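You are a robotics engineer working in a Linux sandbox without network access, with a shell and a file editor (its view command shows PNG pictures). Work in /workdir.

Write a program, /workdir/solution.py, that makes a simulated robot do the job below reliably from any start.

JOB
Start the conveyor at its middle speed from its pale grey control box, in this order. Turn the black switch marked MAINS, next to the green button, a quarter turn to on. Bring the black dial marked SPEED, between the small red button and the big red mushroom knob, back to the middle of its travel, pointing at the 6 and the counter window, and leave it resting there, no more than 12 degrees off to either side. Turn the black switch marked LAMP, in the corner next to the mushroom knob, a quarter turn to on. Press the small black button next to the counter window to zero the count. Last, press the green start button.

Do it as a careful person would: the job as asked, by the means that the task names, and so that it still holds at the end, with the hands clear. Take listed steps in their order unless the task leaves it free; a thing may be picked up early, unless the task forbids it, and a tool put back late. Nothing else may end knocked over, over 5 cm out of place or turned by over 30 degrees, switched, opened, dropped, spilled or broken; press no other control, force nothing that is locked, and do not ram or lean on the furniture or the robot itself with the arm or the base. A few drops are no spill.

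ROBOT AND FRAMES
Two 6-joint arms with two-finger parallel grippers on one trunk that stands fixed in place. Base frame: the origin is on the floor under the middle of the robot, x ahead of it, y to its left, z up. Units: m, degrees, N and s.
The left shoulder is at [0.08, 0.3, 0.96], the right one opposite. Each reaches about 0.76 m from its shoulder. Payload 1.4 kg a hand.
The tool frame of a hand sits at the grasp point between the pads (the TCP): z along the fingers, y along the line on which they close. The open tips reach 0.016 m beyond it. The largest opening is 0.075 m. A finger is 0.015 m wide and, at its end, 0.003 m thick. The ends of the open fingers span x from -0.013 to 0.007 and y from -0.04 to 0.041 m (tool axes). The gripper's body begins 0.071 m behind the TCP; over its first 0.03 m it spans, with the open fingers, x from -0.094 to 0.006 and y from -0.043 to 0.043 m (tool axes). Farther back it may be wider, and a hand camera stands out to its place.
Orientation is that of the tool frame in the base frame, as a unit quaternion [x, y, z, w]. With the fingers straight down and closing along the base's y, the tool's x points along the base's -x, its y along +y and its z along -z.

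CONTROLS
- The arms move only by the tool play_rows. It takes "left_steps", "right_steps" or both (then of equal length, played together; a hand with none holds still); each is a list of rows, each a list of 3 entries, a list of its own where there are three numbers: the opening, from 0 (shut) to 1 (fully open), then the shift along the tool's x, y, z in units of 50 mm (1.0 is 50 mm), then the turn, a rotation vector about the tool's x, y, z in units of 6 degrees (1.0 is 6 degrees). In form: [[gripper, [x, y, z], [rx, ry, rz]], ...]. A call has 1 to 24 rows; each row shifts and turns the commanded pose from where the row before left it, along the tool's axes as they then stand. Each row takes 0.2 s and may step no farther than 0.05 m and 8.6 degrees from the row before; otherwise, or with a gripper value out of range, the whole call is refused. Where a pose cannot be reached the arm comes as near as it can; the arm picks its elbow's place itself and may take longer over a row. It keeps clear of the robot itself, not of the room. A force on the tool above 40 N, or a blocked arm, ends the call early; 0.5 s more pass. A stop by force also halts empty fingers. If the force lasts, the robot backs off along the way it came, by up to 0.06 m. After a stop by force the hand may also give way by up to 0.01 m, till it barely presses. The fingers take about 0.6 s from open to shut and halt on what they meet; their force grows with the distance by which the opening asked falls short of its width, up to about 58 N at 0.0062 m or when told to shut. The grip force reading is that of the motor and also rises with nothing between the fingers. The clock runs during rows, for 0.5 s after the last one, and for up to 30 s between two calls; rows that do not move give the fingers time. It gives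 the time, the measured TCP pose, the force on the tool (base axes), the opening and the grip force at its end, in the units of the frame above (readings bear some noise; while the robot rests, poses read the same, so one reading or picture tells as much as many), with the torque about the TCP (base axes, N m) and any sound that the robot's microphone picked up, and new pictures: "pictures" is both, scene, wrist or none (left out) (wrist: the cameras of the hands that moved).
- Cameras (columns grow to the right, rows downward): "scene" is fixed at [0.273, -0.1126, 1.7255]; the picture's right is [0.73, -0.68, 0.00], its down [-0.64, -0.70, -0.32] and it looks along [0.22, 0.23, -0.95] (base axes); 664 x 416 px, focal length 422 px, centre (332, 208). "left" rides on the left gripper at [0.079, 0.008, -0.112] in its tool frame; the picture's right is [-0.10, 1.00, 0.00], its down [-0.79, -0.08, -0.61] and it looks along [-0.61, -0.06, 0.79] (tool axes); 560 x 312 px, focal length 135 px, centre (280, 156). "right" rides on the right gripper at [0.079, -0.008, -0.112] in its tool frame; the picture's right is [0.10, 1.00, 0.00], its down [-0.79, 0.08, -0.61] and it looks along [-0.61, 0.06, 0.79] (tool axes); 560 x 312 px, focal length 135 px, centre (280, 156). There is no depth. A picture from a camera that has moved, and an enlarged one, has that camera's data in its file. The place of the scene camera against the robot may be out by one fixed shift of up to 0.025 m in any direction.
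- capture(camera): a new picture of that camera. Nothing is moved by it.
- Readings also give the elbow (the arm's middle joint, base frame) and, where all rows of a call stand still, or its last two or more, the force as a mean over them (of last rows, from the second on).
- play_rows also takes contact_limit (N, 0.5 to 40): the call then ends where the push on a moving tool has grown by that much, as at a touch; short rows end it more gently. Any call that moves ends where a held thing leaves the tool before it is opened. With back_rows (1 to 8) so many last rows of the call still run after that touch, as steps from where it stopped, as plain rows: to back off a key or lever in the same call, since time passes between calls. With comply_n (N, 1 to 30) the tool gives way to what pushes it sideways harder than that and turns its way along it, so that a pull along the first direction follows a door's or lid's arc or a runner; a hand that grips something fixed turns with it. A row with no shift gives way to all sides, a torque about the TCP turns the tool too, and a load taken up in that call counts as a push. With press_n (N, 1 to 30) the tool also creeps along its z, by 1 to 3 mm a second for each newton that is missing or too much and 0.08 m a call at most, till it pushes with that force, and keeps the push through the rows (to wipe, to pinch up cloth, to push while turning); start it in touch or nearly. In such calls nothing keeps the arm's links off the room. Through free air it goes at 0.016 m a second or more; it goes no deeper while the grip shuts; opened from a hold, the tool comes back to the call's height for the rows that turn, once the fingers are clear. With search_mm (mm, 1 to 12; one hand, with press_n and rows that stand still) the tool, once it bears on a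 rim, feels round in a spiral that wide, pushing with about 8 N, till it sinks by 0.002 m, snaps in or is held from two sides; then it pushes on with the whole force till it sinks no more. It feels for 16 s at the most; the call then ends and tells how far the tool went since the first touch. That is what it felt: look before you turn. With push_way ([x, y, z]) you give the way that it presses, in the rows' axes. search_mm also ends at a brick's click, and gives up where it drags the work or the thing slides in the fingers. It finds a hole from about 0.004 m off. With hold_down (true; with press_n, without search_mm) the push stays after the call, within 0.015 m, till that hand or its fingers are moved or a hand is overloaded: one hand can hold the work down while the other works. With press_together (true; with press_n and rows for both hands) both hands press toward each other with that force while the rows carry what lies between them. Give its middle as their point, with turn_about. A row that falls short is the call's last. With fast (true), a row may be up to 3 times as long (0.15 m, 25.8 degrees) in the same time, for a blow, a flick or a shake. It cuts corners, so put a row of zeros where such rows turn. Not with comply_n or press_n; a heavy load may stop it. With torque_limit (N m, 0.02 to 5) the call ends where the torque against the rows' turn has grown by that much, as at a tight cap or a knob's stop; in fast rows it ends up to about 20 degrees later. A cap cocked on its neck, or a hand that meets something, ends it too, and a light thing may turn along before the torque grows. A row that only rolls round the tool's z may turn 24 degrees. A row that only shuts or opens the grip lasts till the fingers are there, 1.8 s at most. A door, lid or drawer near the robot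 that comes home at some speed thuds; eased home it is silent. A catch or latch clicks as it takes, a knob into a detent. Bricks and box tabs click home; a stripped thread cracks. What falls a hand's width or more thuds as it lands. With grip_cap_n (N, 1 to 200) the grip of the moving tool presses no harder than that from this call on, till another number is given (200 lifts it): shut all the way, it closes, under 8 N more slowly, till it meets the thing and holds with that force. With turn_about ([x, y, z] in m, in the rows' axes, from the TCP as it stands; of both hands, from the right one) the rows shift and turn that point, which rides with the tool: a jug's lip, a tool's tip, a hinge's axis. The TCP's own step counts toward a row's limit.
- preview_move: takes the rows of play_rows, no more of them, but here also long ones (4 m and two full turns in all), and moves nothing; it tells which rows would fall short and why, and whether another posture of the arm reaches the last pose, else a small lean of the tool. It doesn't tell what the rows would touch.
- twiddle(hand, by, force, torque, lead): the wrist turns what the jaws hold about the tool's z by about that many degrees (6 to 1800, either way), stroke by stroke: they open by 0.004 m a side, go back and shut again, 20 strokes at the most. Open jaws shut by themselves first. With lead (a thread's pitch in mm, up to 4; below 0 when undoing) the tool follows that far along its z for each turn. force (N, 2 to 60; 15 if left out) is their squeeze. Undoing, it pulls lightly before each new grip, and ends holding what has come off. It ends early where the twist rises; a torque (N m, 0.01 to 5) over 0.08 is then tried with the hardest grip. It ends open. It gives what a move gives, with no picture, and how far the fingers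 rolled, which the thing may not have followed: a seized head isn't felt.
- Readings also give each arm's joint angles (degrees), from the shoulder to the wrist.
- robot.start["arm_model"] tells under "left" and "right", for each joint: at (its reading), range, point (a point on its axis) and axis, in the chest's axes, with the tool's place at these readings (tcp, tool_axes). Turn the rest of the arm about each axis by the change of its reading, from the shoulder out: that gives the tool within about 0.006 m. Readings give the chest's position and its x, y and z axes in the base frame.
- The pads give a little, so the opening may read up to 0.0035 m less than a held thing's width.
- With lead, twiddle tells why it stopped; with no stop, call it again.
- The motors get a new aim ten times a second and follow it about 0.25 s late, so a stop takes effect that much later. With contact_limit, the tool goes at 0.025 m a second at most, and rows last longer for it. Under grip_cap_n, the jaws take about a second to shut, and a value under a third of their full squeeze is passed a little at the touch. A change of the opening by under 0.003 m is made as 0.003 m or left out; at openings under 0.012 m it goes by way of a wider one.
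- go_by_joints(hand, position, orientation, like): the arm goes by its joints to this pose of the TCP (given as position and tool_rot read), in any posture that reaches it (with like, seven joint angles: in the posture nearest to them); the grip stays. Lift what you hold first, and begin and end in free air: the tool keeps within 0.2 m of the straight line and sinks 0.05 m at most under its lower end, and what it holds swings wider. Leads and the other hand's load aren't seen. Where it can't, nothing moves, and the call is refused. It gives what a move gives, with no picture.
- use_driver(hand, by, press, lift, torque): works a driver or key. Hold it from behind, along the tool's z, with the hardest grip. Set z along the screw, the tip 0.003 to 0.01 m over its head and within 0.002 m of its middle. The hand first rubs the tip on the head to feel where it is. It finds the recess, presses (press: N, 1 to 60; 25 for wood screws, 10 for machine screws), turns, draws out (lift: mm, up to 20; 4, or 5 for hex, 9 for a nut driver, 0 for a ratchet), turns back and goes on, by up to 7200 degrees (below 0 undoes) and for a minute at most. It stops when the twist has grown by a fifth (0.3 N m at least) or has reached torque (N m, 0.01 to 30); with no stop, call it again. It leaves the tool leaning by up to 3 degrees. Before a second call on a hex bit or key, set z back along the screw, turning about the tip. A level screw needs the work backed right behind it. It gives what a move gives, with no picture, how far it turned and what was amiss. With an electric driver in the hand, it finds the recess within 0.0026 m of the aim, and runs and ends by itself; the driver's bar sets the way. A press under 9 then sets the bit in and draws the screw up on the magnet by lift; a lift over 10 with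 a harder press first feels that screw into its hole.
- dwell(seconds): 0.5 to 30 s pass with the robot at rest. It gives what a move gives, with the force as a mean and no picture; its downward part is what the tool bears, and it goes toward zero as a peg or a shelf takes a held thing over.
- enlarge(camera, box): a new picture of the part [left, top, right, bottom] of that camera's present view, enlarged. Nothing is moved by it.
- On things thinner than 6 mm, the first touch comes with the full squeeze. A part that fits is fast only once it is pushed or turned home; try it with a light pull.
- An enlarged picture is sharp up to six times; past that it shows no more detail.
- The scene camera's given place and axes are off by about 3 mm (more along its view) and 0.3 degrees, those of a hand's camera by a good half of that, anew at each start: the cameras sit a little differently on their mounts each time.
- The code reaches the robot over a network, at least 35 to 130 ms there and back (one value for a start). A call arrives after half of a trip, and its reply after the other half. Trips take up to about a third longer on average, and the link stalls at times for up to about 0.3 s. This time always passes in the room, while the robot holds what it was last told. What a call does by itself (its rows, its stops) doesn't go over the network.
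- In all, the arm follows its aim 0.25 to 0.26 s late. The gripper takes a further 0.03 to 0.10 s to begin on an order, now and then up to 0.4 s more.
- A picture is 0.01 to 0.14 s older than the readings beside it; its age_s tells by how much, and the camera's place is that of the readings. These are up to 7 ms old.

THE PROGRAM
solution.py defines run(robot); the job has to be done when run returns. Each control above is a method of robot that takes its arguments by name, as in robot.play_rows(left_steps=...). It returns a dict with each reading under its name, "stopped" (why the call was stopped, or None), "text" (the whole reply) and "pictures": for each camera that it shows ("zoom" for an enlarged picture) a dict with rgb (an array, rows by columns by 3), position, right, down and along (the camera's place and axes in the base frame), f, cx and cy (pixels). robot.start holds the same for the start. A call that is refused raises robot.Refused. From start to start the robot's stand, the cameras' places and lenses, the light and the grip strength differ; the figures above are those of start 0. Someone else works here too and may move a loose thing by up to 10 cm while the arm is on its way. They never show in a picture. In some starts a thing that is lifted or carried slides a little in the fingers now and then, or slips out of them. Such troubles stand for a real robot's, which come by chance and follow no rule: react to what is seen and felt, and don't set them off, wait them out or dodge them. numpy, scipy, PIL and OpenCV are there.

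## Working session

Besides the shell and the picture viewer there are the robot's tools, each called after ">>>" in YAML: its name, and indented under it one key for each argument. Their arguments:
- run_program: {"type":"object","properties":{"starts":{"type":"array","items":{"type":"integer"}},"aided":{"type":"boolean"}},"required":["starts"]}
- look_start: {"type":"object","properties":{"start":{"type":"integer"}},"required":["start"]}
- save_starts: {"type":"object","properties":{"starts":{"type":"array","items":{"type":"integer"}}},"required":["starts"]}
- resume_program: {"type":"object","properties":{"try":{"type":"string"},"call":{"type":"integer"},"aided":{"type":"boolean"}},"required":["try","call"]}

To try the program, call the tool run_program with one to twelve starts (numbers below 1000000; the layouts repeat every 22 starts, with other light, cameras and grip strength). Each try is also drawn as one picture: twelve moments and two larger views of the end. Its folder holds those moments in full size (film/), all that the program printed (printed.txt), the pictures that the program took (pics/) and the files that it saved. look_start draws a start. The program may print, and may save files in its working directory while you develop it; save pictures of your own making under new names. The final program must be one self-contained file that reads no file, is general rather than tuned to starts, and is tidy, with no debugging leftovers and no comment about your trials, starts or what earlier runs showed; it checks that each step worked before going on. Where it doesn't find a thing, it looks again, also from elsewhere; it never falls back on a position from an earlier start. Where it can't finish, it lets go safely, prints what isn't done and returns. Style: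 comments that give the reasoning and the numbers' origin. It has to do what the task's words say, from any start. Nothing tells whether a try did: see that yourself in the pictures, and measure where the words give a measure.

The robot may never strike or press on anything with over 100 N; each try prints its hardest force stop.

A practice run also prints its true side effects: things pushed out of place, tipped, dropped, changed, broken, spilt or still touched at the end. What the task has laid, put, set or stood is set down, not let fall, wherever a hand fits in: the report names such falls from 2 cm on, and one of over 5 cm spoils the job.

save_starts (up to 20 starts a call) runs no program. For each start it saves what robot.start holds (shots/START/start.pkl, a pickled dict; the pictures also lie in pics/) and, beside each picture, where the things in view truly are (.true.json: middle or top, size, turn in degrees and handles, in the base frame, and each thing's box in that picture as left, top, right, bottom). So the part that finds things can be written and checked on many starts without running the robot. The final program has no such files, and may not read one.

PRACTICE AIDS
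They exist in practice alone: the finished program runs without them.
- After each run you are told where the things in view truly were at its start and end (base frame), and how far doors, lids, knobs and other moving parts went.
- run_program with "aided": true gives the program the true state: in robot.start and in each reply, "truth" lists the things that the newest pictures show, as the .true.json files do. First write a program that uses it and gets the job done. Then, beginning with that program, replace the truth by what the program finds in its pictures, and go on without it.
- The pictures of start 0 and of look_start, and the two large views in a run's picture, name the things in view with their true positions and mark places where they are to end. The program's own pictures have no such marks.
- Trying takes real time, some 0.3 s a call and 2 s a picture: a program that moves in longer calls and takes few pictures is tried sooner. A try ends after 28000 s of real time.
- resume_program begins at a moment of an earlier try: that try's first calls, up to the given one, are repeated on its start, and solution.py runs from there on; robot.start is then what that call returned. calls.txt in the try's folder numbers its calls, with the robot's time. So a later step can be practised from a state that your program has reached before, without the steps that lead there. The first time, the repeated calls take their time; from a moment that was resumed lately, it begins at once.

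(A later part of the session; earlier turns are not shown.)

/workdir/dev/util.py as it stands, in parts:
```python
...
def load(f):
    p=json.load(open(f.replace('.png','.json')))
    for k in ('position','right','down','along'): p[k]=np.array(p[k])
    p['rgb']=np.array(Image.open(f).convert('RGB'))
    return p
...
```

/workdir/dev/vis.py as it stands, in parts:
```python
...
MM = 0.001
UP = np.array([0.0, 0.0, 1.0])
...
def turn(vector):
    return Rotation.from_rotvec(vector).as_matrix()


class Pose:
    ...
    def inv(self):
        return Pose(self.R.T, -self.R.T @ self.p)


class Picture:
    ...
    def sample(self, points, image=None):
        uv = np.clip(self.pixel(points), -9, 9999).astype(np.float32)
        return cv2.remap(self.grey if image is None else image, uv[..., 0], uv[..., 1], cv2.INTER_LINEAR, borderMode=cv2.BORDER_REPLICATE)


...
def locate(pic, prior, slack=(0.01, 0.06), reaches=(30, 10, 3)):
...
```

View /workdir/view/a.png

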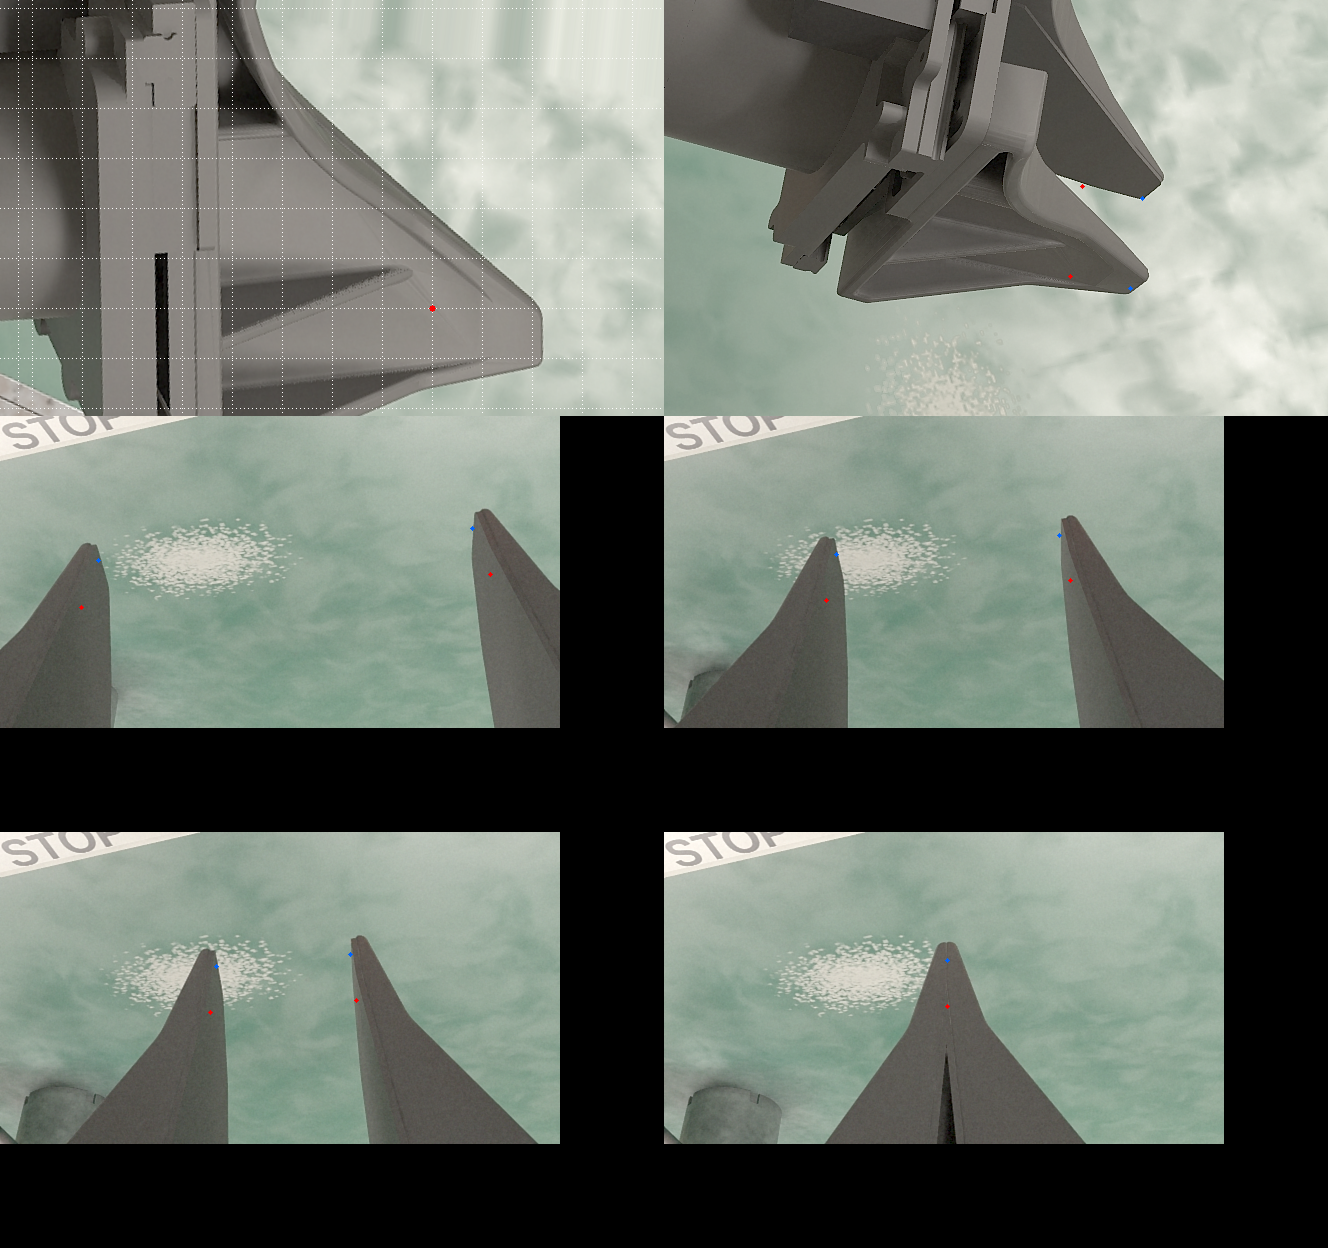

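```bash
cd /workdir; cat > dev/arm.py <<'E'


from scipy.optimize import least_squares
import pickle
JOINTS = [0, 1, 3, 4, 5, 6]
TIP = np.array([0, 0, 0.016])
def wrap(a): return (a + 180) % 360 - 180
def heading(R): return np.degrees(np.arctan2(-R[0, 1], R[1, 1]))
class Arm:
    def __init__(self, robot, side="left"):
        self.robot, self.side = robot, side
        model = robot.start["arm_model"][side]
        chest = Pose(np.array(robot.start["chest axes"]).T, robot.start["chest position"])
        self.home = np.array(model["at"])[JOINTS]
        self.limits = np.array(model["range"])[JOINTS]
        self.points = chest(np.array(model["point"])[JOINTS])
        axes = np.array(model["axis"])[JOINTS] @ chest.R.T
        self.axes = axes / np.linalg.norm(axes, axis=1, keepdims=True)
        self.tool0 = chest @ Pose(Rotation.from_matrix(np.array(model["tool_axes"]).T).as_matrix(), model["tcp"])
        self.aim = self.home.copy()
        self.opening = 1.0
        self.read(robot.start)

    def read(self, reply):
        self.reply = reply
        self.q = np.array(reply[self.side + "_joint angles"])[JOINTS]
        self.tool = Pose(Rotation.from_quat(reply[self.side + "_tool_rot"]).as_matrix(), reply[self.side + "_position"])
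        self.width = reply[self.side + "_gripper_width"]

    def fk(self, q):
        pose = Pose(np.eye(3), np.zeros(3))
        for R, point in zip(turn(self.axes * np.radians(q - self.home)[:, None]), self.points):
            pose = pose @ Pose(R, point - R @ point)
        return pose @ self.tool0

    def solve(self, tip, yaw, seed):
        def cost(q):
            tool = self.fk(q)
            lean = np.degrees(np.arcsin(tool.R[2, :2]))
            return [*(tool(TIP) - tip) / MM * 5, wrap(heading(tool.R) - yaw) * 5, lean[0] / 15, lean[1] / 10,
                    np.logaddexp(0, (44 - q[2]) / 2), np.logaddexp(0, (q[3] - 76) / 2)]
        return least_squares(cost, seed, method="lm", xtol=1e-6).x

    def play(self, path, opening=None, **options):
        if opening is not None:
            self.opening = opening
        rows, last = [], self.fk(self.aim)
        for q in path:
            pose = self.fk(q)
            step = last.inv @ pose
            rows.append([self.opening, list(step.p / 0.05), list(Rotation.from_matrix(step.R).as_rotvec(degrees=True) / 6)])
            last = pose
        for i in range(0, len(rows), 24):
            self.read(self.robot.play_rows(**{self.side + "_steps": rows[i:i + 24]}, **options))
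            odd={k:v for k,v in self.reply.items() if k not in self.robot.start and 'allow' not in k and 'mean' not in k}
            if odd or self.reply['stopped']: print('   !!',self.reply['stopped'],odd)
        self.aim = np.array(path[-1], float)

    def move(self, tip=None, yaw=None, opening=None, step=0.02, twist=5, **options):
        tool = self.fk(self.aim)
        tip0, yaw0 = tool(TIP), heading(tool.R)
        tip = tip0 if tip is None else tip
        yaw = yaw0 if yaw is None else yaw
        n = int(max(1, np.ceil(np.linalg.norm(tip - tip0) / step), np.ceil(abs(yaw - yaw0) / twist)))
        path, q = [], self.aim
        for s in np.arange(1, n + 1) / n:
            q1 = self.solve(tip0 + s * (tip - tip0), yaw0 + s * (yaw - yaw0), q)
            m = int(np.ceil(np.degrees(Rotation.from_matrix((self.fk(q).inv @ self.fk(q1)).R).magnitude()) / 7 + 1e-9))
            path += [q + (q1 - q) * (i + 1) / m for i in range(m)]
            q = q1
        self.play(path, opening, **options)

    def shift(self, by, yaw=0, **options):
        tool = self.fk(self.aim)
        self.move(tool(TIP) + by, heading(tool.R) + yaw, **options)


def pointer(pic, panel, axis):
    """Angle of the white line"""
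    angles = np.arange(-180, 180, 1.5)
    a = np.radians(angles)[:, None, None, None]
    along = np.concatenate([-np.cos(a), np.sin(a), 0 * a], -1)
    across = np.concatenate([np.sin(a), np.cos(a), 0 * a], -1)
    r = np.linspace(3, 12, 10)[None, None, :, None]
    s = np.arange(-4, 4.01, 0.25)[None, :, None, None]
    pts = (np.array([axis[0], axis[1], 25]) + along * r + across * s) * MM
    g = pic.sample(panel(pts.reshape(len(angles), -1, 3))).reshape(pts.shape[:3])
    line = (g[:, 8:-12] + g[:, 10:-10] + g[:, 12:-8]) / 3
    sc = (line - np.maximum(g[:, :-20], g[:, 20:])).mean(-1)
    i, j = np.unravel_index(sc.argmax(), sc.shape)
    return angles[i], round(float(sc[i, j])), (j - 6) * .25
E
cat > dev/exp.py <<'E'

LOG=[]
class Job:
    def __init__(s,robot):
        s.robot=robot; s.arm=Arm(robot)
        T={t['name']:t for t in robot.start['truth']}
        s.true=Pose(np.eye(3),T['mains switch']['pivot']); s.panel=s.true
    def look(s,tag,knob=None):
        r=s.robot.enlarge(camera='left',box=[112,10,448,198]); pic=Picture(r['pictures']['zoom'])
        o=locate(pic,s.panel)
        A=s.arm
        T={t['name']:t.get('now') for t in r['truth']}
        LOG.append((tag,r,A.reply,s.panel.R,s.panel.p))
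        if o is None: print(tag,'NO FIX')
        else: s.panel=o[0]
        tool=s.panel.inv@A.tool
        tip=A.tool(TIP)
        print('%-9s'%tag,'n',o and o[1].sum(),'sd',o and o[4](tip)/MM,'tip',tool(TIP)/MM,'yaw %.1f'%heading(tool.R),'lean',np.degrees(np.arcsin(tool.R[2,:2])),'true-read',(s.true(s.panel.inv(tip))-tip)/MM,-Rotation.from_matrix(s.panel.R).as_rotvec(degrees=True),'lag',(tip-A.fk(A.aim)(TIP))/MM,'q',A.q,'w %.1f'%(A.width/MM),'F',A.reply['left_ft_force'],A.reply['left_ft_torque'][2], knob is not None and pointer(pic,s.panel,knob),[T.get(k) for k in ('mains switch','speed dial','lamp switch','zero button','start button')])
        return tool
    def hover(s,xy,yaw,opening,heights,tag,knob=None):
        A=s.arm
        A.move(s.panel(np.array([*xy,80])*MM),yaw,opening)
        A.move(s.panel(np.array([*xy,heights[0]-8])*MM),yaw)
        for h in heights[1:]:
            tool=s.look(tag,knob)
            A.shift(s.panel(np.array([*xy,h])*MM)-A.tool(TIP),wrap(yaw-heading(tool.R)),step=.008)
        return s.look(tag,knob)
    def knob(s,xy,a0,a1,tag):
        A=s.arm
        s.hover(xy,-a0,.36,(55,38,14),tag,xy)
        A.play([A.aim],0,grip_cap_n=20); A.play([A.aim]*2)
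        s.look('grip',xy)
        for k in range(3):
            A.shift(np.zeros(3),-(a1-a0)/3,twist=4); s.look('turn',xy)
        A.play([A.aim],.3); s.look('open',xy)
        A.shift(UP*.05); s.look('up',xy)
        A.shift(UP*.03)
    def button(s,xy,tag):
        A=s.arm
        s.hover(xy,-10,0,(50,32,17),tag)
        for k in range(5):
            A.shift(-UP*.005); s.look('press')
        A.shift(UP*.06); s.look('up')
        A.shift(UP*.03)
def run(robot):
    np.set_printoptions(precision=1,suppress=True,linewidth=200)
    J=Job(robot)
    try:
        J.arm.move(J.panel(np.array([-50,150,110])*MM),-15); J.look('over',(0,162))
        J.knob((0,0),0,93,'mains')
        J.knob((0,162),90,0,'dial')
        J.knob((-66,241.7),0,93,'lamp')
        J.button((-63,198),'zero')
        J.button((0,60),'start')
        J.arm.move(J.panel(np.array([-50,150,110])*MM),-15); J.look('over',(0,162))
    finally:
        pickle.dump(LOG,open('log.pkl','wb'))
E
cat dev/vis.py dev/arm.py dev/exp.py > solution.py; cat > dev/t4.py <<'E'
import sys,pickle,time,types; sys.path.insert(0,'.')
from solution import *
np.set_printoptions(precision=1,suppress=True,linewidth=200)
A=Arm(types.SimpleNamespace(start=pickle.load(open('shots/2/start.pkl','rb'))))
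for n,X in (('mains',[.612,-.027]),('dial',[.612,.135]),('lamp',[.546,.215]),('lampC',[.496,.215]),('over',[.56,.12])):
  for z in (.808,.875):
    q=A.home
    for yaw in (0,-45,-95):
        t=time.time(); q=A.solve(np.array(X+[z]),yaw,q); T=A.fk(q); print(n,z,yaw,q,np.degrees(np.arcsin(T.R[2,:2])),(T(TIP)-(X+[z]))/MM,'%.3f'%(time.time()-t))
E
python3 dev/t4.py
```

```text
mains 0.808 0 [ 31.5  66.   45.6  30.1 100.2  32.1] [-36.8 -12.2] [-0.  0. -0.] 0.011
mains 0.808 -45 [ 30.3  65.9  45.7  28.8  85.1 -15.1] [-39.2   5.8] [-0.  0. -0.] 0.009
mains 0.808 -95 [ 30.1  66.   45.3  35.   75.7 -66.7] [-24.1  25.4] [-0.  0. -0.] 0.009
mains 0.875 0 [ 31.7  59.   45.6  33.9 101.2  32.5] [-39.6 -13.6] [-0.  0. -0.] 0.010
mains 0.875 -45 [ 30.2  59.   45.6  32.6  84.8 -15.3] [-42.3   6.6] [-0.  0. -0.] 0.010
mains 0.875 -95 [ 29.6  59.1  45.2  38.9  74.  -67.5] [-25.7  28. ] [-0.  0. -0.] 0.011
dial 0.808 0 [16.6 62.6 46.3 46.  93.8 16.6] [-25.   -3.6] [-0.  0. -0.] 0.008
dial 0.808 -45 [ 16.8  62.6  46.3  46.8  83.9 -28.3] [-24.1   6.3] [-0.  0. -0.] 0.008
dial 0.808 -95 [ 19.2  62.9  45.9  53.4  84.8 -76.3] [-9. 16.] [-0.  0. -0.] 0.009
dial 0.875 0 [16.8 55.3 46.2 49.6 94.4 16.7] [-28.8  -4.3] [-0.  0. -0.] 0.007
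dial 0.875 -45 [ 16.5  55.3  46.1  50.5  82.9 -28.6] [-27.7   7.4] [-0.  0. -0.] 0.009
dial 0.875 -95 [ 19.   55.6  45.7  57.2  83.9 -76.8] [-10.4  19.5] [-0.  0. -0.] 0.010
lamp 0.808 0 [ 9.3 60.8 47.6 63.8 90.7  9.3] [-7.7 -0.6] [-0.  0. -0.] 0.012
lamp 0.808 -45 [ 12.   60.9  47.7  65.2  88.2 -33. ] [-6.2  1.9] [-0.  0. -0.] 0.006
lamp 0.808 -95 [ 14.9  59.5  51.   69.2  90.  -80.1] [-0.1  0.3] [-0.  0. -0.] 0.005
lamp 0.875 0 [ 9.5 53.  47.1 67.9 91.   9.5] [-12.   -0.9] [-0.  0. -0.] 0.010
lamp 0.875 -45 [ 11.6  53.   47.1  69.4  87.  -33.4] [-10.4   3.2] [-0.  0. -0.] 0.008
lamp 0.875 -95 [ 14.9  51.3  51.   73.   89.7 -80.2] [-1.1  4.5] [-0.  0. -0.] 0.008
lampC 0.808 0 [10.  56.  57.6 66.4 90.  10. ] [-0. -0.] [-0.  0. -0.] 0.004
lampC 0.808 -45 [ 14.   54.2  61.   64.8  90.  -31. ] [-0.  0.] [-0.  0. -0.] 0.003
lampC 0.808 -95 [ 16.6  46.4  75.4  58.2  90.  -78.4] [-0.  0.] [-0.  0. -0.] 0.003
lampC 0.875 0 [10.2 48.6 55.4 72.1 90.4 10.2] [-3.9 -0.3] [-0.  0. -0.] 0.013
lampC 0.875 -45 [ 13.6  47.7  57.1  72.1  89.2 -31.4] [-3.1  0.9] [-0.  0. -0.] 0.012
lampC 0.875 -95 [ 16.6  42.4  66.6  70.5  90.  -78.4] [-0.1  0.4] [-0.  0. -0.] 0.005
over 0.808 0 [19.2 61.4 46.9 56.3 92.7 19.1] [-15.4  -2.5] [-0.  0. -0.] 0.010
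over 0.808 -45 [ 20.6  61.4  46.8  56.7  86.6 -24.4] [-15.1   3.2] [-0.  0. -0.] 0.006
over 0.808 -95 [ 23.3  61.6  46.8  62.6  87.2 -71.8] [-5.4  7.7] [-0.  0. -0.] 0.009
over 0.875 0 [19.4 53.8 46.6 60.1 93.5 19.4] [-19.5  -3.3] [-0.  0. -0.] 0.010
over 0.875 -45 [ 20.3  53.8  46.6  60.5  85.7 -24.7] [-19.1   4.2] [-0.  0. -0.] 0.008
over 0.875 -95 [ 23.   54.   46.3  66.7  86.2 -72.3] [-7.4 11.2] [-0.  0. -0.] 0.007
```

>>> run_program:
  starts: [2]
  aided: true

```text
start 2: the program ran to its end; ended at 100 s after 107 calls; force stops 0; side effects: none; picture: runs/008_start2/film.png
truly, at the start (base frame, m): mains switch middle [0.612, -0.027, 0.805], turned to 0.0 degrees (shut 0.0, open 90.0); speed dial middle [0.612, 0.135, 0.805], turned to 90.0 degrees (shut -110.0, open 110.0); lamp switch middle [0.546, 0.215, 0.805], turned to 0.0 degrees (shut 0.0, open 90.0); zero button middle [0.549, 0.171, 0.8], slid to -0.0 (shut 0.0, open 0.004); start button middle [0.612, 0.033, 0.8], slid to -0.0 (shut 0.0, open 0.004); emergency stop knob middle [0.614, 0.201, 0.819], slid to 0.0 (shut 0.0, open 0.008); baseless vacuum jug middle [0.628, -0.428, 0.841], turned 150.0 degrees; based vacuum jug middle [0.671, -0.204, 0.841], turned 165.0 degrees; stop button middle [0.612, 0.081, 0.8], slid to -0.0 (shut 0.0, open 0.004); jug base middle [0.695, -0.21, 0.96], turned 165.0 degrees; jug lid middle [0.647, -0.439, 0.729], turned to 0.0 degrees (shut 0.0, open 70.0); jug lid middle [0.692, -0.209, 0.729], turned to 0.0 degrees (shut 0.0, open 70.0)
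truly, at the end (base frame, m): mains switch middle [0.612, -0.027, 0.805], turned to 90.0 degrees (shut 0.0, open 90.0); speed dial middle [0.612, 0.135, 0.805], turned to 2.1 degrees (shut -110.0, open 110.0); lamp switch middle [0.546, 0.215, 0.805], turned to 90.0 degrees (shut 0.0, open 90.0); zero button middle [0.549, 0.171, 0.8], slid to -0.0 (shut 0.0, open 0.004); start button middle [0.612, 0.033, 0.8], slid to -0.0 (shut 0.0, open 0.004); stop button middle [0.612, 0.081, 0.8], slid to -0.0 (shut 0.0, open 0.004); emergency stop knob middle [0.614, 0.201, 0.819], slid to 0.0 (shut 0.0, open 0.008); baseless vacuum jug middle [0.628, -0.428, 0.841], turned 150.0 degrees; based vacuum jug middle [0.671, -0.204, 0.841], turned 165.0 degrees; jug base middle [0.695, -0.21, 0.96], turned 165.0 degrees; jug lid middle [0.647, -0.439, 0.729], turned to 0.0 degrees (shut 0.0, open 70.0); jug lid middle [0.692, -0.209, 0.729], turned to 0.0 degrees (shut 0.0, open 70.0)
truly, parts that move: mains switch turns from 0 (shut) to 90 (open) degrees: 0 at the start, 0 to 90 on the way, 90 at the end; speed dial turns from -110 (shut) to 110 (open) degrees: 90 at the start, 1.9 to 91.7 on the way, 2.1 at the end; lamp switch turns from 0 (shut) to 90 (open) degrees: 0 at the start, 0 to 90 on the way, 90 at the end; zero button slides from 0 (shut) to 4 (open) mm: -0 at the start, -0 to 4 on the way, -0 at the end; start button slides from 0 (shut) to 4 (open) mm: -0 at the start, -0 to 4 on the way, -0 at the end; emergency stop knob slides from 0 (shut) to 8 (open) mm: 0 at the start, 0 to 0 on the way, 0 at the end; stop button slides from 0 (shut) to 4 (open) mm: -0 at the start, -0 to -0 on the way, -0 at the end; jug lid turns from 0 (shut) to 70 (open) degrees: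 0 at the start, 0 to 0 on the way, 0 at the end
tip [-0.2 60.8 51.7] yaw -9.8 lean [-35.6  -5.1] true-read [-1.4 -3.   0.2] [-0.1 -1.   0.2] lag [1.1 1.5 9.8] q [25.7 60.  46.3 38.9 94.8 16. ] w 0.0 F [5.5, -3.4, 1.5] -0.02 False [90.0, 2.1, 90.0, -0.0, -0.0]
start     n 14 sd [0.1 0.1 0.1] tip [-1.  60.4 30.1] yaw -10.0 lean [-34.5  -5.1] true-read [-1.6 -2.9  0.7] [-0.1 -1.   0.2] lag [0.7 1.7 7.5] q [25.7 62.2 46.5 37.5 94.5 15.8] w 0.0 F [-4.3, 1.8, 1.0] 0.0 False [90.0, 2.1, 90.0, -0.0, -0.0]
start     n 13 sd [0.1 0.1 0.1] tip [ 1.9 59.2 19. ] yaw -10.0 lean [-34.5  -5. ] true-read [-1.  -2.5  0.4] [-0.2 -0.9  0.2] lag [2.2 0.5 9.7] q [25.8 63.7 46.  36.5 94.6 15.8] w 0.0 F [0.7, 0.1, 1.1] 0.0 False [90.0, 2.1, 90.0, -0.0, -0.0]
press     n 13 sd [0.1 0.1 0.1] tip [ 1.1 59.1 13.8] yaw -10.0 lean [-34.3  -4.9] true-read [-1.  -2.5  0.8] [-0.2 -1.   0.2] lag [1.4 0.5 9.1] q [25.8 64.3 46.1 36.3 94.6 15.8] w 0.0 F [-9.0, 5.2, 1.3] -0.06 False [90.0, 2.1, 90.0, -0.0, -0.0]
press     n 12 sd [0.1 0.1 0.1] tip [ 1.6 58.8 12.4] yaw -10.0 lean [-34.3  -4.8] true-read [-1.  -2.6  0.8] [-0.1 -1.   0.2] lag [ 1.9  0.3 12.8] q [25.8 64.5 46.1 35.9 94.6 15.8] w 0.0 F [-6.6, 3.5, 3.3] -0.03 False [90.0, 2.1, 90.0, -0.0, 0.0]
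press     n 12 sd [0.1 0.1 0.1] tip [ 2.3 58.8 10.9] yaw -10.0 lean [-34.3  -4.9] true-read [-1.1 -2.4  0.8] [-0.1 -1.   0.2] lag [ 2.8  0.  16.3] q [25.8 64.6 46.2 35.6 94.6 15.8] w 0.0 F [-1.3, 1.5, 3.8] -0.01 False [90.0, 2.1, 90.0, -0.0, 0.0013]
   !! None {'heard': 'click'}
press     n 12 sd [0.1 0.1 0.1] tip [ 2.8 58.5  8.8] yaw -10.0 lean [-34.5  -4.9] true-read [-1.4 -2.7  1.1] [-0.1 -1.   0.2] lag [ 3.6  0.  18.9] q [25.8 65.  46.1 35.3 94.4 15.7] w 0.0 F [-9.7, 5.2, 3.7] 0.06 False [90.0, 2.1, 90.0, -0.0, 0.0036]
press     n 12 sd [0.1 0.1 0.1] tip [ 3.1 58.3  8.6] yaw -10.1 lean [-34.5  -4.9] true-read [-1.1 -2.5  1.4] [-0.1 -1.   0.2] lag [ 3.6 -0.3 23.4] q [25.8 65.  46.1 35.2 94.5 15.7] w 0.0 F [-6.5, 3.1, 4.2] 0.02 False [90.0, 2.1, 90.0, -0.0, 0.004]
up        n 15 sd [0.1 0.1 0.1] tip [-1.7 61.4 33.6] yaw -10.1 lean [-34.2  -4.7] true-read [-1.1 -2.3 -0.3] [-0.1 -0.9  0.2] lag [-1.2  2.5 -9.9] q [25.8 62.2 45.3 39.  94.6 15.6] w 0.0 F [12.0, -6.4, -0.2] 0.01 False [90.0, 2.1, 90.0, -0.0, -0.0]
over      n 17 sd [0.3 0.3 0.2] tip [-50.1 146.3 102.9] yaw -15.0 lean [-23.5  -0.4] true-read [-2.  -5.5 -0.3] [-0.1 -1.1  0. ] lag [-0.7 -0.6 -8. ] q [19.2 51.1 46.7 59.7 91.   4.2] w 0.0 F [11.6, -4.6, 0.8] 0.07 (np.float64(0.0), 152, np.float64(0.5)) [90.0, 2.1, 90.0, -0.0, -0.0]
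```

```bash
cd /workdir; sed 's/np.float64//g' runs/008_start2/printed.txt | sed -E 's/sd \[[^]]*\] //; s/ q \[[^]]*\]//' | head -52; cat > dev/lv.py <<'E'
import sys,pickle,numpy as np,cv2
from PIL import Image
L=pickle.load(open(sys.argv[1]+'/log.pkl','rb')); idx=eval(sys.argv[2]); ims=[]
for i in idx:
    im=np.array(L[i][1]['pictures']['zoom']['rgb']).copy(); cv2.putText(im,f'{i} {L[i][0]}',(3,14),0,.5,(255,255,0),1); ims.append(im)
while len(ims)%3: ims.append(0*ims[0])
Image.fromarray(np.vstack([np.hstack(ims[i:i+3]) for i in range(0,len(ims),3)])).save('view/a.png')
E
python3 dev/lv.py runs/008_start2 "[0,4,5,7,8,10,15,18,20,25,39,49]"
```

```text
over      n 14 tip [-53.  148.9 112.7] yaw -14.7 lean [-23.5  -1. ] true-read [-0.9 -3.2  0.6] [-0.1 -1.   0.2] lag [-2.1  2.   2.1] w 75.0 F [-8.2, 3.2, -1.9] -0.02 ((91.5), 19, (0.25)) [0.0, 90.0, 0.0, -0.0, -0.0]
mains     n 9 tip [ 0.  -0.8 52.5] yaw -0.1 lean [-39.  -12.7] true-read [-1.1 -3.4  0.3] [-0.1 -0.9  0.2] lag [ 1.9 -0.6  7.1] w 27.1 F [7.0, -4.3, 2.2] 0.01 ((0.0), 127, (0.25)) [0.0, 90.0, 0.0, -0.0, -0.0]
mains     n 11 tip [-0.9 -1.  36.2] yaw -0.0 lean [-38.2 -12.4] true-read [-1.7 -4.   0.8] [-0.1 -1.   0.1] lag [ 1.9 -1.   4.8] w 27.1 F [-11.5, 7.4, -0.5] 0.05 ((1.5), 111, (0.0)) [0.0, 90.0, 0.0, -0.0, -0.0]
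mains     n 9 tip [-2.1 -0.8 12.5] yaw -0.1 lean [-37.1 -12. ] true-read [-2.  -4.7  0.3] [-0.2 -0.9 -0.1] lag [ 0.4 -1.1  3.7] w 27.1 F [-11.8, 7.4, 0.5] 0.03 ((0.0), 60, (0.25)) [0.0, 90.0, 0.0, -0.0, -0.0]
grip      n 9 tip [-1.6 -3.1 14.6] yaw -0.9 lean [-37.4 -12.4] true-read [-2.3 -5.1  0.7] [-0.2 -1.  -0.1] lag [ 1.2 -3.   5.5] w 11.8 F [-3.9, 2.4, 0.4] -0.02 ((4.5), 49, (0.0)) [0.9, 90.0, 0.0, -0.0, -0.0]
turn      n 10 tip [-2.5 -1.6 14.5] yaw -29.9 lean [-40.4  -0. ] true-read [-3.1 -4.1 -0.2] [-0.1 -0.9  0.2] lag [ 1.1 -2.5  6.3] w 8.9 F [0.4, 0.0, 1.9] 0.07 ((31.5), 42, (0.75)) [30.0, 90.0, 0.0, -0.0, -0.0]
turn      n 10 tip [-2.1 -0.1 14.6] yaw -60.1 lean [-38.1  11.8] true-read [-2.9 -1.1 -0.5] [-0.2 -0.9  0.4] lag [ 1.3 -4.   6.7] w 11.4 F [-1.0, 0.4, -0.7] 0.11 ((61.5), 50, (0.25)) [60.5, 90.0, 0.0, -0.0, -0.0]
   !! None {'heard': 'click'}
turn      n 9 tip [-1.   0.8 15.2] yaw -89.9 lean [-26.9  24.9] true-read [-3.  -0.2 -0.6] [-0.1 -1.   0.5] lag [ 2.6 -4.   7.4] w 13.7 F [-8.4, 3.3, 0.2] 0.4 ((90.0), 25, (0.5)) [90.0, 90.0, 0.0, -0.0, -0.0]
open      n 9 tip [-0.7  2.2 14.4] yaw -92.0 lean [-25.2  25.7] true-read [-3.1  0.  -1. ] [-0.1 -1.   0.5] lag [ 2.9 -2.8  7.1] w 22.6 F [-2.9, 1.8, 1.7] 0.01 ((90.0), 59, (0.5)) [90.0, 90.0, 0.0, -0.0, -0.0]
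up        n 9 tip [-5.6  3.1 49.7] yaw -92.9 lean [-25.3  26.3] true-read [-4.6 -2.4 -1.8] [ 0.2 -1.   0.2] lag [-0.5  0.5 -6.9] w 22.6 F [10.7, -5.6, -0.7] 0.06 ((88.5), 135, (1.0)) [90.0, 90.0, 0.0, -0.0, -0.0]
dial      n 13 tip [  2.1 160.8  59.2] yaw -89.9 lean [-12.9  19.7] true-read [-3.3 -2.   0.1] [-0.1 -1.   0.1] lag [ 0.3 -1.6 11. ] w 26.6 F [2.8, -0.2, 0.7] 0.01 ((91.5), 143, (0.5)) [90.0, 90.0, 0.0, -0.0, -0.0]
dial      n 9 tip [  0.3 163.   33. ] yaw -90.0 lean [-11.9  18.1] true-read [-3.2 -1.2 -0.2] [-0.  -1.   0.1] lag [ 0.9 -1.5  6.3] w 26.6 F [-2.2, 1.0, 1.1] -0.04 ((91.5), 109, (0.5)) [90.0, 90.0, 0.0, -0.0, -0.0]
dial      n 9 tip [ -0.2 163.8  13.1] yaw -89.9 lean [-11.6  17.1] true-read [-3.1 -0.4 -0.2] [ 0.  -1.1  0.2] lag [ 1.  -0.5  5.4] w 26.6 F [-11.2, 3.0, 0.7] 0.05 ((91.5), 81, (0.25)) [90.0, 90.0, 0.0, -0.0, -0.0]
grip      n 8 tip [ -0.4 163.9   9.9] yaw -89.8 lean [-11.5  16.8] true-read [-3.  -0.4 -0.4] [ 0.1 -1.   0.3] lag [ 0.6 -0.4  2.4] w 13.2 F [1.0, -0.3, 1.8] -0.01 ((94.5), 52, (0.0)) [90.0, 91.7, 0.0, -0.0, -0.0]
turn      n 12 tip [ -2.2 162.1  11.5] yaw -60.5 lean [-21.5  11. ] true-read [-3.2 -3.  -0. ] [ 0.1 -1.   0.1] lag [-1.   0.4  3.6] w 11.6 F [-4.6, 1.2, 0.6] -0.01 ((61.5), 60, (0.25)) [90.0, 60.6, 0.0, -0.0, -0.0]
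turn      n 12 tip [ -2.1 159.9  12.2] yaw -30.1 lean [-25.9   2.8] true-read [-2.3 -3.2 -0. ] [-0.1 -1.   0.1] lag [-1.8 -1.6  4.3] w 9.5 F [11.9, -2.2, 2.5] -0.11 ((27.0), 37, (1.0)) [90.0, 30.1, 0.0, -0.0, -0.0]
turn      n 11 tip [ -1.5 158.7  12.3] yaw -1.9 lean [-26.   -2.8] true-read [-1.7 -4.8  0.4] [-0.  -1.1 -0.1] lag [-1.7 -1.2  4. ] w 9.5 F [5.7, -3.8, 2.6] -0.11 ((0.0), 58, (0.75)) [90.0, 1.9, 0.0, -0.0, -0.0]
open      n 11 tip [ -1.5 158.7  11.7] yaw -1.8 lean [-26.1  -2.5] true-read [-1.5 -4.6  0.2] [-0.1 -1.1 -0. ] lag [-2.  -1.3  3.6] w 22.4 F [3.4, -0.9, 0.4] 0.0 ((1.5), 87, (0.5)) [90.0, 2.1, 0.0, -0.0, -0.0]
up        n 13 tip [ -2.3 158.3  48. ] yaw -0.6 lean [-27.5  -3.5] true-read [-1.5 -5.2  0.3] [-0.1 -1.  -0. ] lag [ -2.8  -1.2 -10.2] w 22.4 F [-3.3, 0.3, -2.1] -0.05 ((3.0), 157, (0.25)) [90.0, 2.1, 0.0, -0.0, -0.0]
lamp      n 13 tip [-63.9 241.1  54.8] yaw 0.0 lean [-11.7  -0.6] true-read [-0.6 -4.5  0.3] [ 0.  -1.2  0.1] lag [ 1.3 -1.2  6.6] w 27.4 F [-7.0, 0.3, 1.1] 0.02 ((0.0), 147, (0.0)) [90.0, 2.1, 0.0, -0.0, -0.0]
lamp      n 12 tip [-67.7 242.   35.4] yaw 0.0 lean [-10.1  -0.5] true-read [-0.7 -4.3 -0.5] [-0.1 -1.3  0.1] lag [ 0.  -1.2  4.7] w 27.4 F [-13.6, 1.6, -0.8] 0.04 ((0.0), 112, (0.0)) [90.0, 2.1, 0.0, -0.0, -0.0]
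lamp      n 9 tip [-66.3 241.7  12.5] yaw 0.0 lean [-9.1 -0.4] true-read [-0.7 -4.7 -0.5] [-0.1 -1.3  0. ] lag [ 0.2 -0.8  3.3] w 27.4 F [-11.8, 2.1, -0.5] 0.03 ((0.0), 73, (0.0)) [90.0, 2.1, 0.0, -0.0, -0.0]
grip      n 9 tip [-64.9 238.6  11.2] yaw -0.2 lean [-9.2 -1.4] true-read [-0.7 -4.9 -0.8] [-0.2 -1.3  0. ] lag [ 1.6 -3.8  2.2] w 9.1 F [-3.6, -1.0, -0.3] 0.01 ((1.5), 67, (-0.25)) [90.0, 2.1, 0.2, -0.0, -0.0]
turn      n 7 tip [-66.3 238.1  11.1] yaw -30.2 lean [-9.4  0. ] true-read [-1.5 -3.1 -1. ] [-0.3 -1.1  0.3] lag [ 1.1 -6.   2.4] w 8.9 F [6.3, -1.4, 2.3] 0.07 ((31.5), 62, (-0.25)) [90.0, 2.1, 30.2, -0.0, -0.0]
   !! None {'heard': 'click'}
turn NO FIX
turn      n None sd None tip [-66.9 238.   10.8] yaw -60.9 lean [-7.3  1.3] true-read [-1.5 -3.1 -1. ] [-0.3 -1.1  0.3] lag [ 0.4 -6.1  2.1] w 9.1 F [-9.0, 1.0, 0.0] 0.13 ((63.0), 165, (0.25)) [90.0, 2.1, 60.9, -0.0, -0.0]
turn NO FIX
turn      n None sd None tip [-67.2 238.5  11.1] yaw -90.4 lean [-2.5  1.4] true-read [-1.5 -3.1 -1. ] [-0.3 -1.1  0.3] lag [ 0.2 -5.6  2.4] w 9.4 F [9.1, -1.9, 3.5] 0.4 ((93.0), 158, (1.5)) [90.0, 2.1, 90.0, -0.0, -0.0]
open NO FIX
open      n None sd None tip [-65.3 242.7  11.6] yaw -92.3 lean [-1.2  1.6] true-read [-1.6 -3.1 -1. ] [-0.3 -1.1  0.3] lag [ 2.  -1.5  2.9] w 22.2 F [5.7, -1.2, 1.2] 0.04 ((90.0), 169, (1.5)) [90.0, 2.1, 90.0, -0.0, -0.0]
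up        n 4 tip [-70.7 247.5  51. ] yaw -92.6 lean [-0.9  2.8] true-read [-2.9 -0.9 -0.9] [-0.1 -1.1  0.1] lag [-1.9  1.2 -7.8] w 22.2 F [4.7, -1.4, -2.0] -0.05 ((90.0), 158, (0.5)) [90.0, 2.1, 90.0, -0.0, -0.0]
zero      n 15 tip [-60.1 198.9  47.5] yaw -10.0 lean [-14.1  -0.4] true-read [-0.7 -2.9 -0.5] [-0.1 -1.2  0.3] lag [0.9 2.9 5.3] w 0.0 F [0.2, -0.1, 0.7] 0.0 False [90.0, 2.1, 90.0, -0.0, -0.0]
zero      n 14 tip [-62.9 198.3  32.1] yaw -9.9 lean [-12.7  -0.3] true-read [-0.7 -2.5 -0.6] [-0.2 -1.2  0.3] lag [1.3 2.8 5.5] w 0.0 F [-3.9, 0.7, 0.2] -0.02 False [90.0, 2.1, 90.0, -0.0, -0.0]
zero      n 12 tip [-61.9 197.2  17.3] yaw -10.0 lean [-12.2  -0.3] true-read [-0.6 -2.3 -0.6] [-0.1 -1.2  0.3] lag [2.6 1.8 5.8] w 0.0 F [5.1, -0.8, 2.2] -0.03 False [90.0, 2.1, 90.0, -0.0, -0.0]
press     n 12 tip [-63.5 197.7  10.8] yaw -10.0 lean [-11.7  -0.3] true-read [-0.5 -2.  -0.5] [-0.  -1.2  0.2] lag [1.  2.  4.2] w 0.0 F [-9.7, 3.6, 0.7] 0.0 False [90.0, 2.1, 90.0, -0.0, -0.0]
press     n 12 tip [-62.1 197.1   8.9] yaw -10.1 lean [-11.7  -0.4] true-read [-0.5 -2.2 -0.2] [-0.1 -1.2  0.2] lag [2.3 1.5 7. ] w 0.0 F [-13.0, 4.2, 0.0] -0.08 False [90.0, 2.1, 90.0, 0.0006, -0.0]
press     n 12 tip [-62.  197.1   8.8] yaw -10.1 lean [-11.7  -0.3] true-read [-0.5 -2.1 -0.1] [-0.1 -1.2  0.2] lag [ 2.4  1.5 11.7] w 0.0 F [-1.1, 1.2, 3.9] -0.02 False [90.0, 2.1, 90.0, 0.0007, -0.0]
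   !! None {'heard': 'click'}
press     n 12 tip [-62.2 197.2   5.7] yaw -10.1 lean [-11.5  -0.3] true-read [-0.5 -2.1 -0.2] [-0.2 -1.2  0.2] lag [ 2.3  1.5 13.7] w 0.0 F [-9.7, 2.8, 2.7] -0.02 False [90.0, 2.1, 90.0, 0.0032, -0.0]
press     n 12 tip [-61.9 197.    5.3] yaw -10.0 lean [-11.5  -0.3] true-read [-0.3 -2.3  0.2] [-0.2 -1.2  0.3] lag [ 2.5  1.5 17.9] w 0.0 F [-3.0, 1.2, 5.2] -0.01 False [90.0, 2.1, 90.0, 0.004, -0.0]
up        n 14 tip [-65.6 197.2  36.6] yaw -9.9 lean [-12.1  -0.3] true-read [-0.7 -2.6 -1.1] [-0.1 -1.1  0.3] lag [-1.   2.1 -9.4] w 0.0 F [4.3, -0.4, -1.6] -0.05 False [90.0, 2.1, 90.0, -0.0, -0.0]
start     n 13 tip [-0.2 60.8 51.7] yaw -9.8 lean [-35.6  -5.1] true-read [-1.4 -3.   0.2] [-0.1 -1.   0.2] lag [1.1 1.5 9.8] w 0.0 F [5.5, -3.4, 1.5] -0.02 False [90.0, 2.1, 90.0, -0.0, -0.0]
start     n 14 tip [-1.  60.4 30.1] yaw -10.0 lean [-34.5  -5.1] true-read [-1.6 -2.9  0.7] [-0.1 -1.   0.2] lag [0.7 1.7 7.5] w 0.0 F [-4.3, 1.8, 1.0] 0.0 False [90.0, 2.1, 90.0, -0.0, -0.0]
start     n 13 tip [ 1.9 59.2 19. ] yaw -10.0 lean [-34.5  -5. ] true-read [-1.  -2.5  0.4] [-0.2 -0.9  0.2] lag [2.2 0.5 9.7] w 0.0 F [0.7, 0.1, 1.1] 0.0 False [90.0, 2.1, 90.0, -0.0, -0.0]
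press     n 13 tip [ 1.1 59.1 13.8] yaw -10.0 lean [-34.3  -4.9] true-read [-1.  -2.5  0.8] [-0.2 -1.   0.2] lag [1.4 0.5 9.1] w 0.0 F [-9.0, 5.2, 1.3] -0.06 False [90.0, 2.1, 90.0, -0.0, -0.0]
press     n 12 tip [ 1.6 58.8 12.4] yaw -10.0 lean [-34.3  -4.8] true-read [-1.  -2.6  0.8] [-0.1 -1.   0.2] lag [ 1.9  0.3 12.8] w 0.0 F [-6.6, 3.5, 3.3] -0.03 False [90.0, 2.1, 90.0, -0.0, 0.0]
press     n 12 tip [ 2.3 58.8 10.9] yaw -10.0 lean [-34.3  -4.9] true-read [-1.1 -2.4  0.8] [-0.1 -1.   0.2] lag [ 2.8  0.  16.3] w 0.0 F [-1.3, 1.5, 3.8] -0.01 False [90.0, 2.1, 90.0, -0.0, 0.0013]
   !! None {'heard': 'click'}
press     n 12 tip [ 2.8 58.5  8.8] yaw -10.0 lean [-34.5  -4.9] true-read [-1.4 -2.7  1.1] [-0.1 -1.   0.2] lag [ 3.6  0.  18.9] w 0.0 F [-9.7, 5.2, 3.7] 0.06 False [90.0, 2.1, 90.0, -0.0, 0.0036]
press     n 12 tip [ 3.1 58.3  8.6] yaw -10.1 lean [-34.5  -4.9] true-read [-1.1 -2.5  1.4] [-0.1 -1.   0.2] lag [ 3.6 -0.3 23.4] w 0.0 F [-6.5, 3.1, 4.2] 0.02 False [90.0, 2.1, 90.0, -0.0, 0.004]Traceback (most recent call last):
  File "/workdir/dev/lv.py", line 5, in <module>
    im=np.array(L[i][1]['pictures']['zoom']['rgb']).copy(); cv2.putText(im,f'{i} {L[i][0]}',(3,14),0,.5,(255,255,0),1); ims.append(im)
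                ~^^^
IndexError: list index out of range
```

View /workdir/view/a.png

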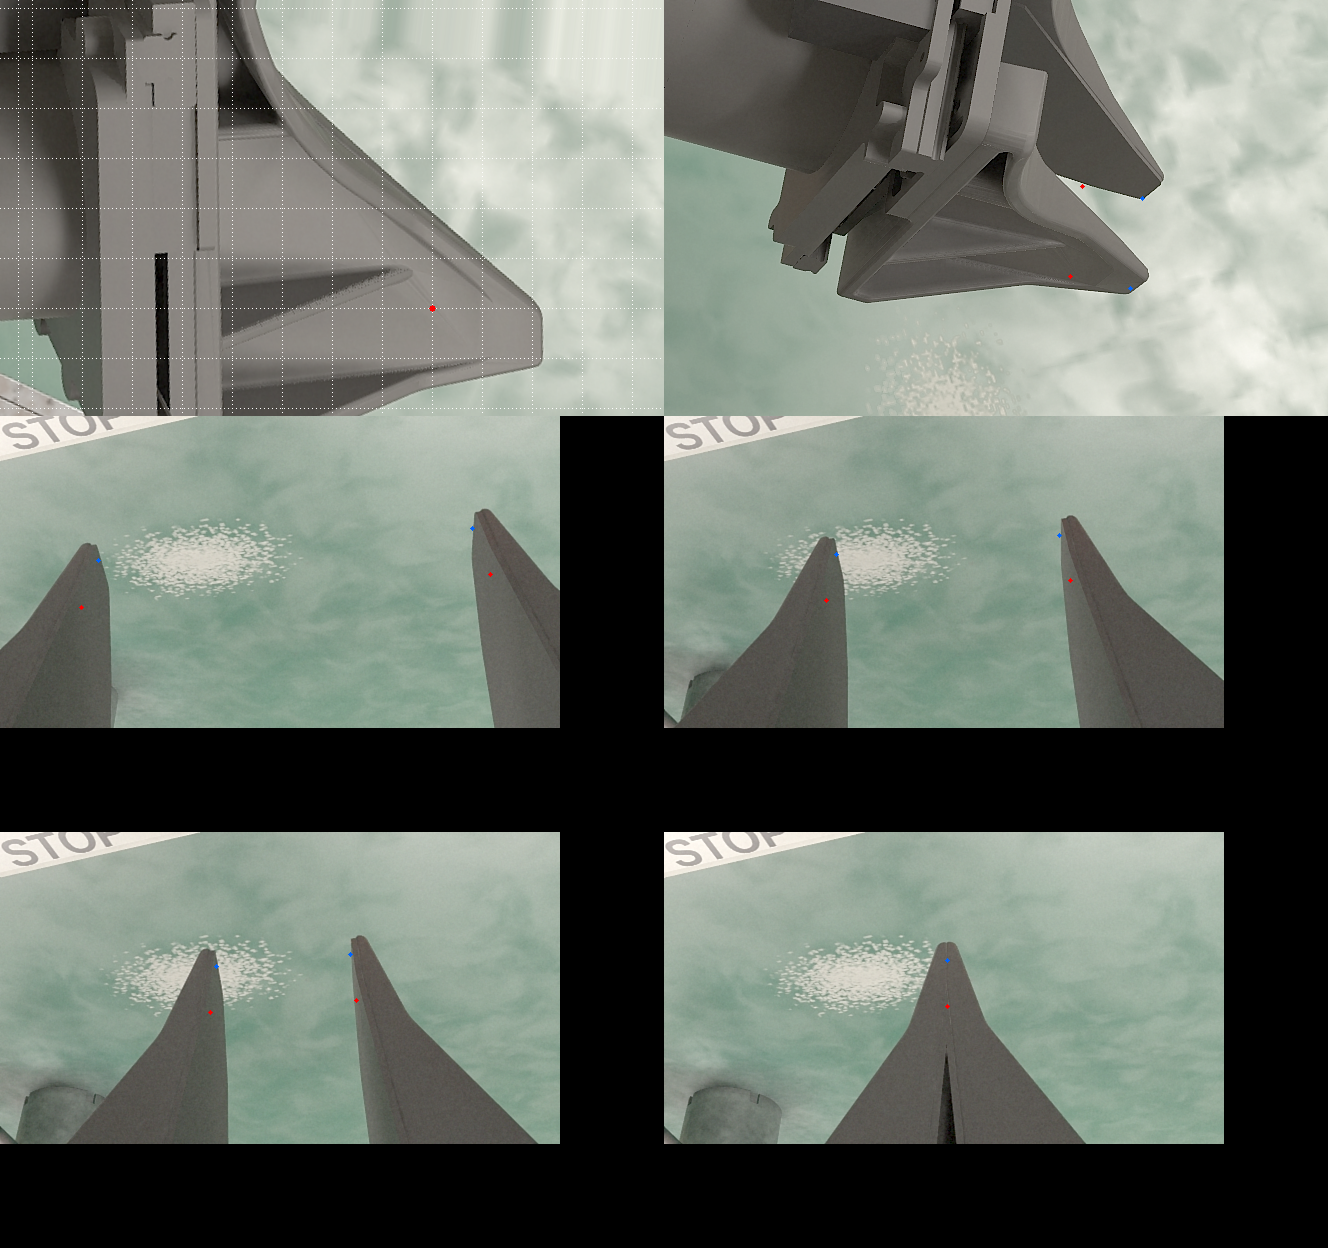

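```bash
cd /workdir; python3 dev/lv.py runs/008_start2 "[0,4,7,9,16,22,25,27,35,45,46,47]"
```

```text
Traceback (most recent call last):
  File "/workdir/dev/lv.py", line 5, in <module>
    im=np.array(L[i][1]['pictures']['zoom']['rgb']).copy(); cv2.putText(im,f'{i} {L[i][0]}',(3,14),0,.5,(255,255,0),1); ims.append(im)
                ~^^^
IndexError: list index out of range
```

View /workdir/view/a.png

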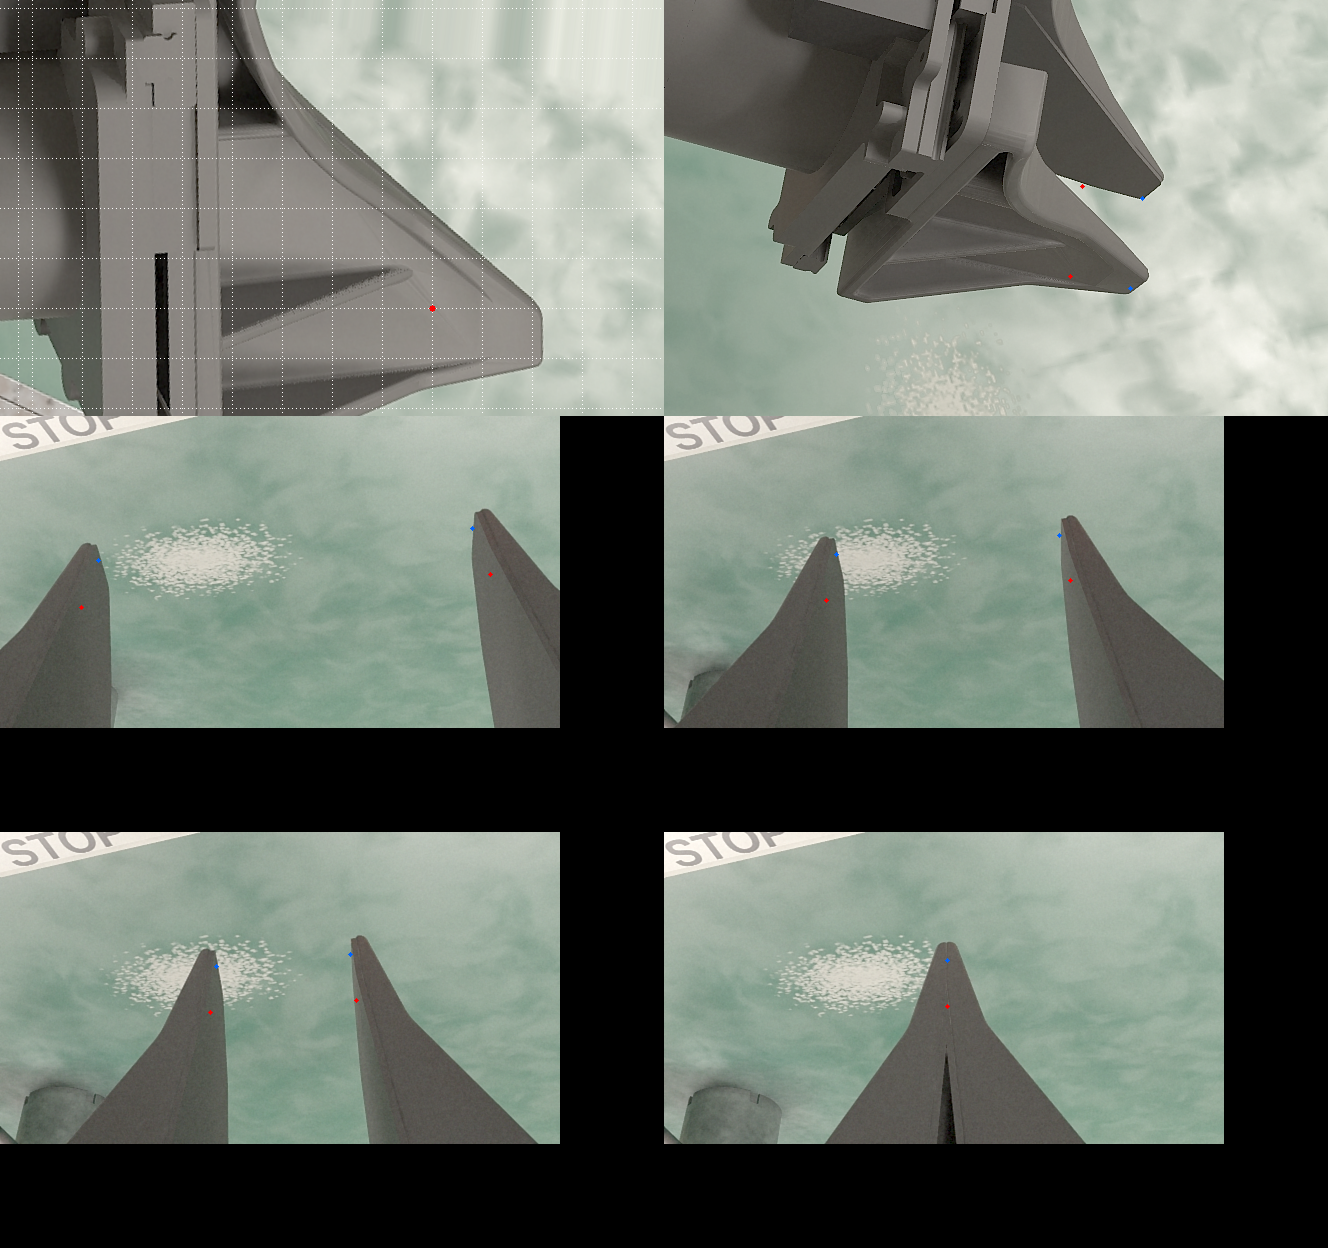

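```bash
cd /workdir; python3 dev/lv.py runs/008_start2 "[0,4,7,9,16,22,25,27,35,44,45,-1]" && echo ok
```

```text
ok
```

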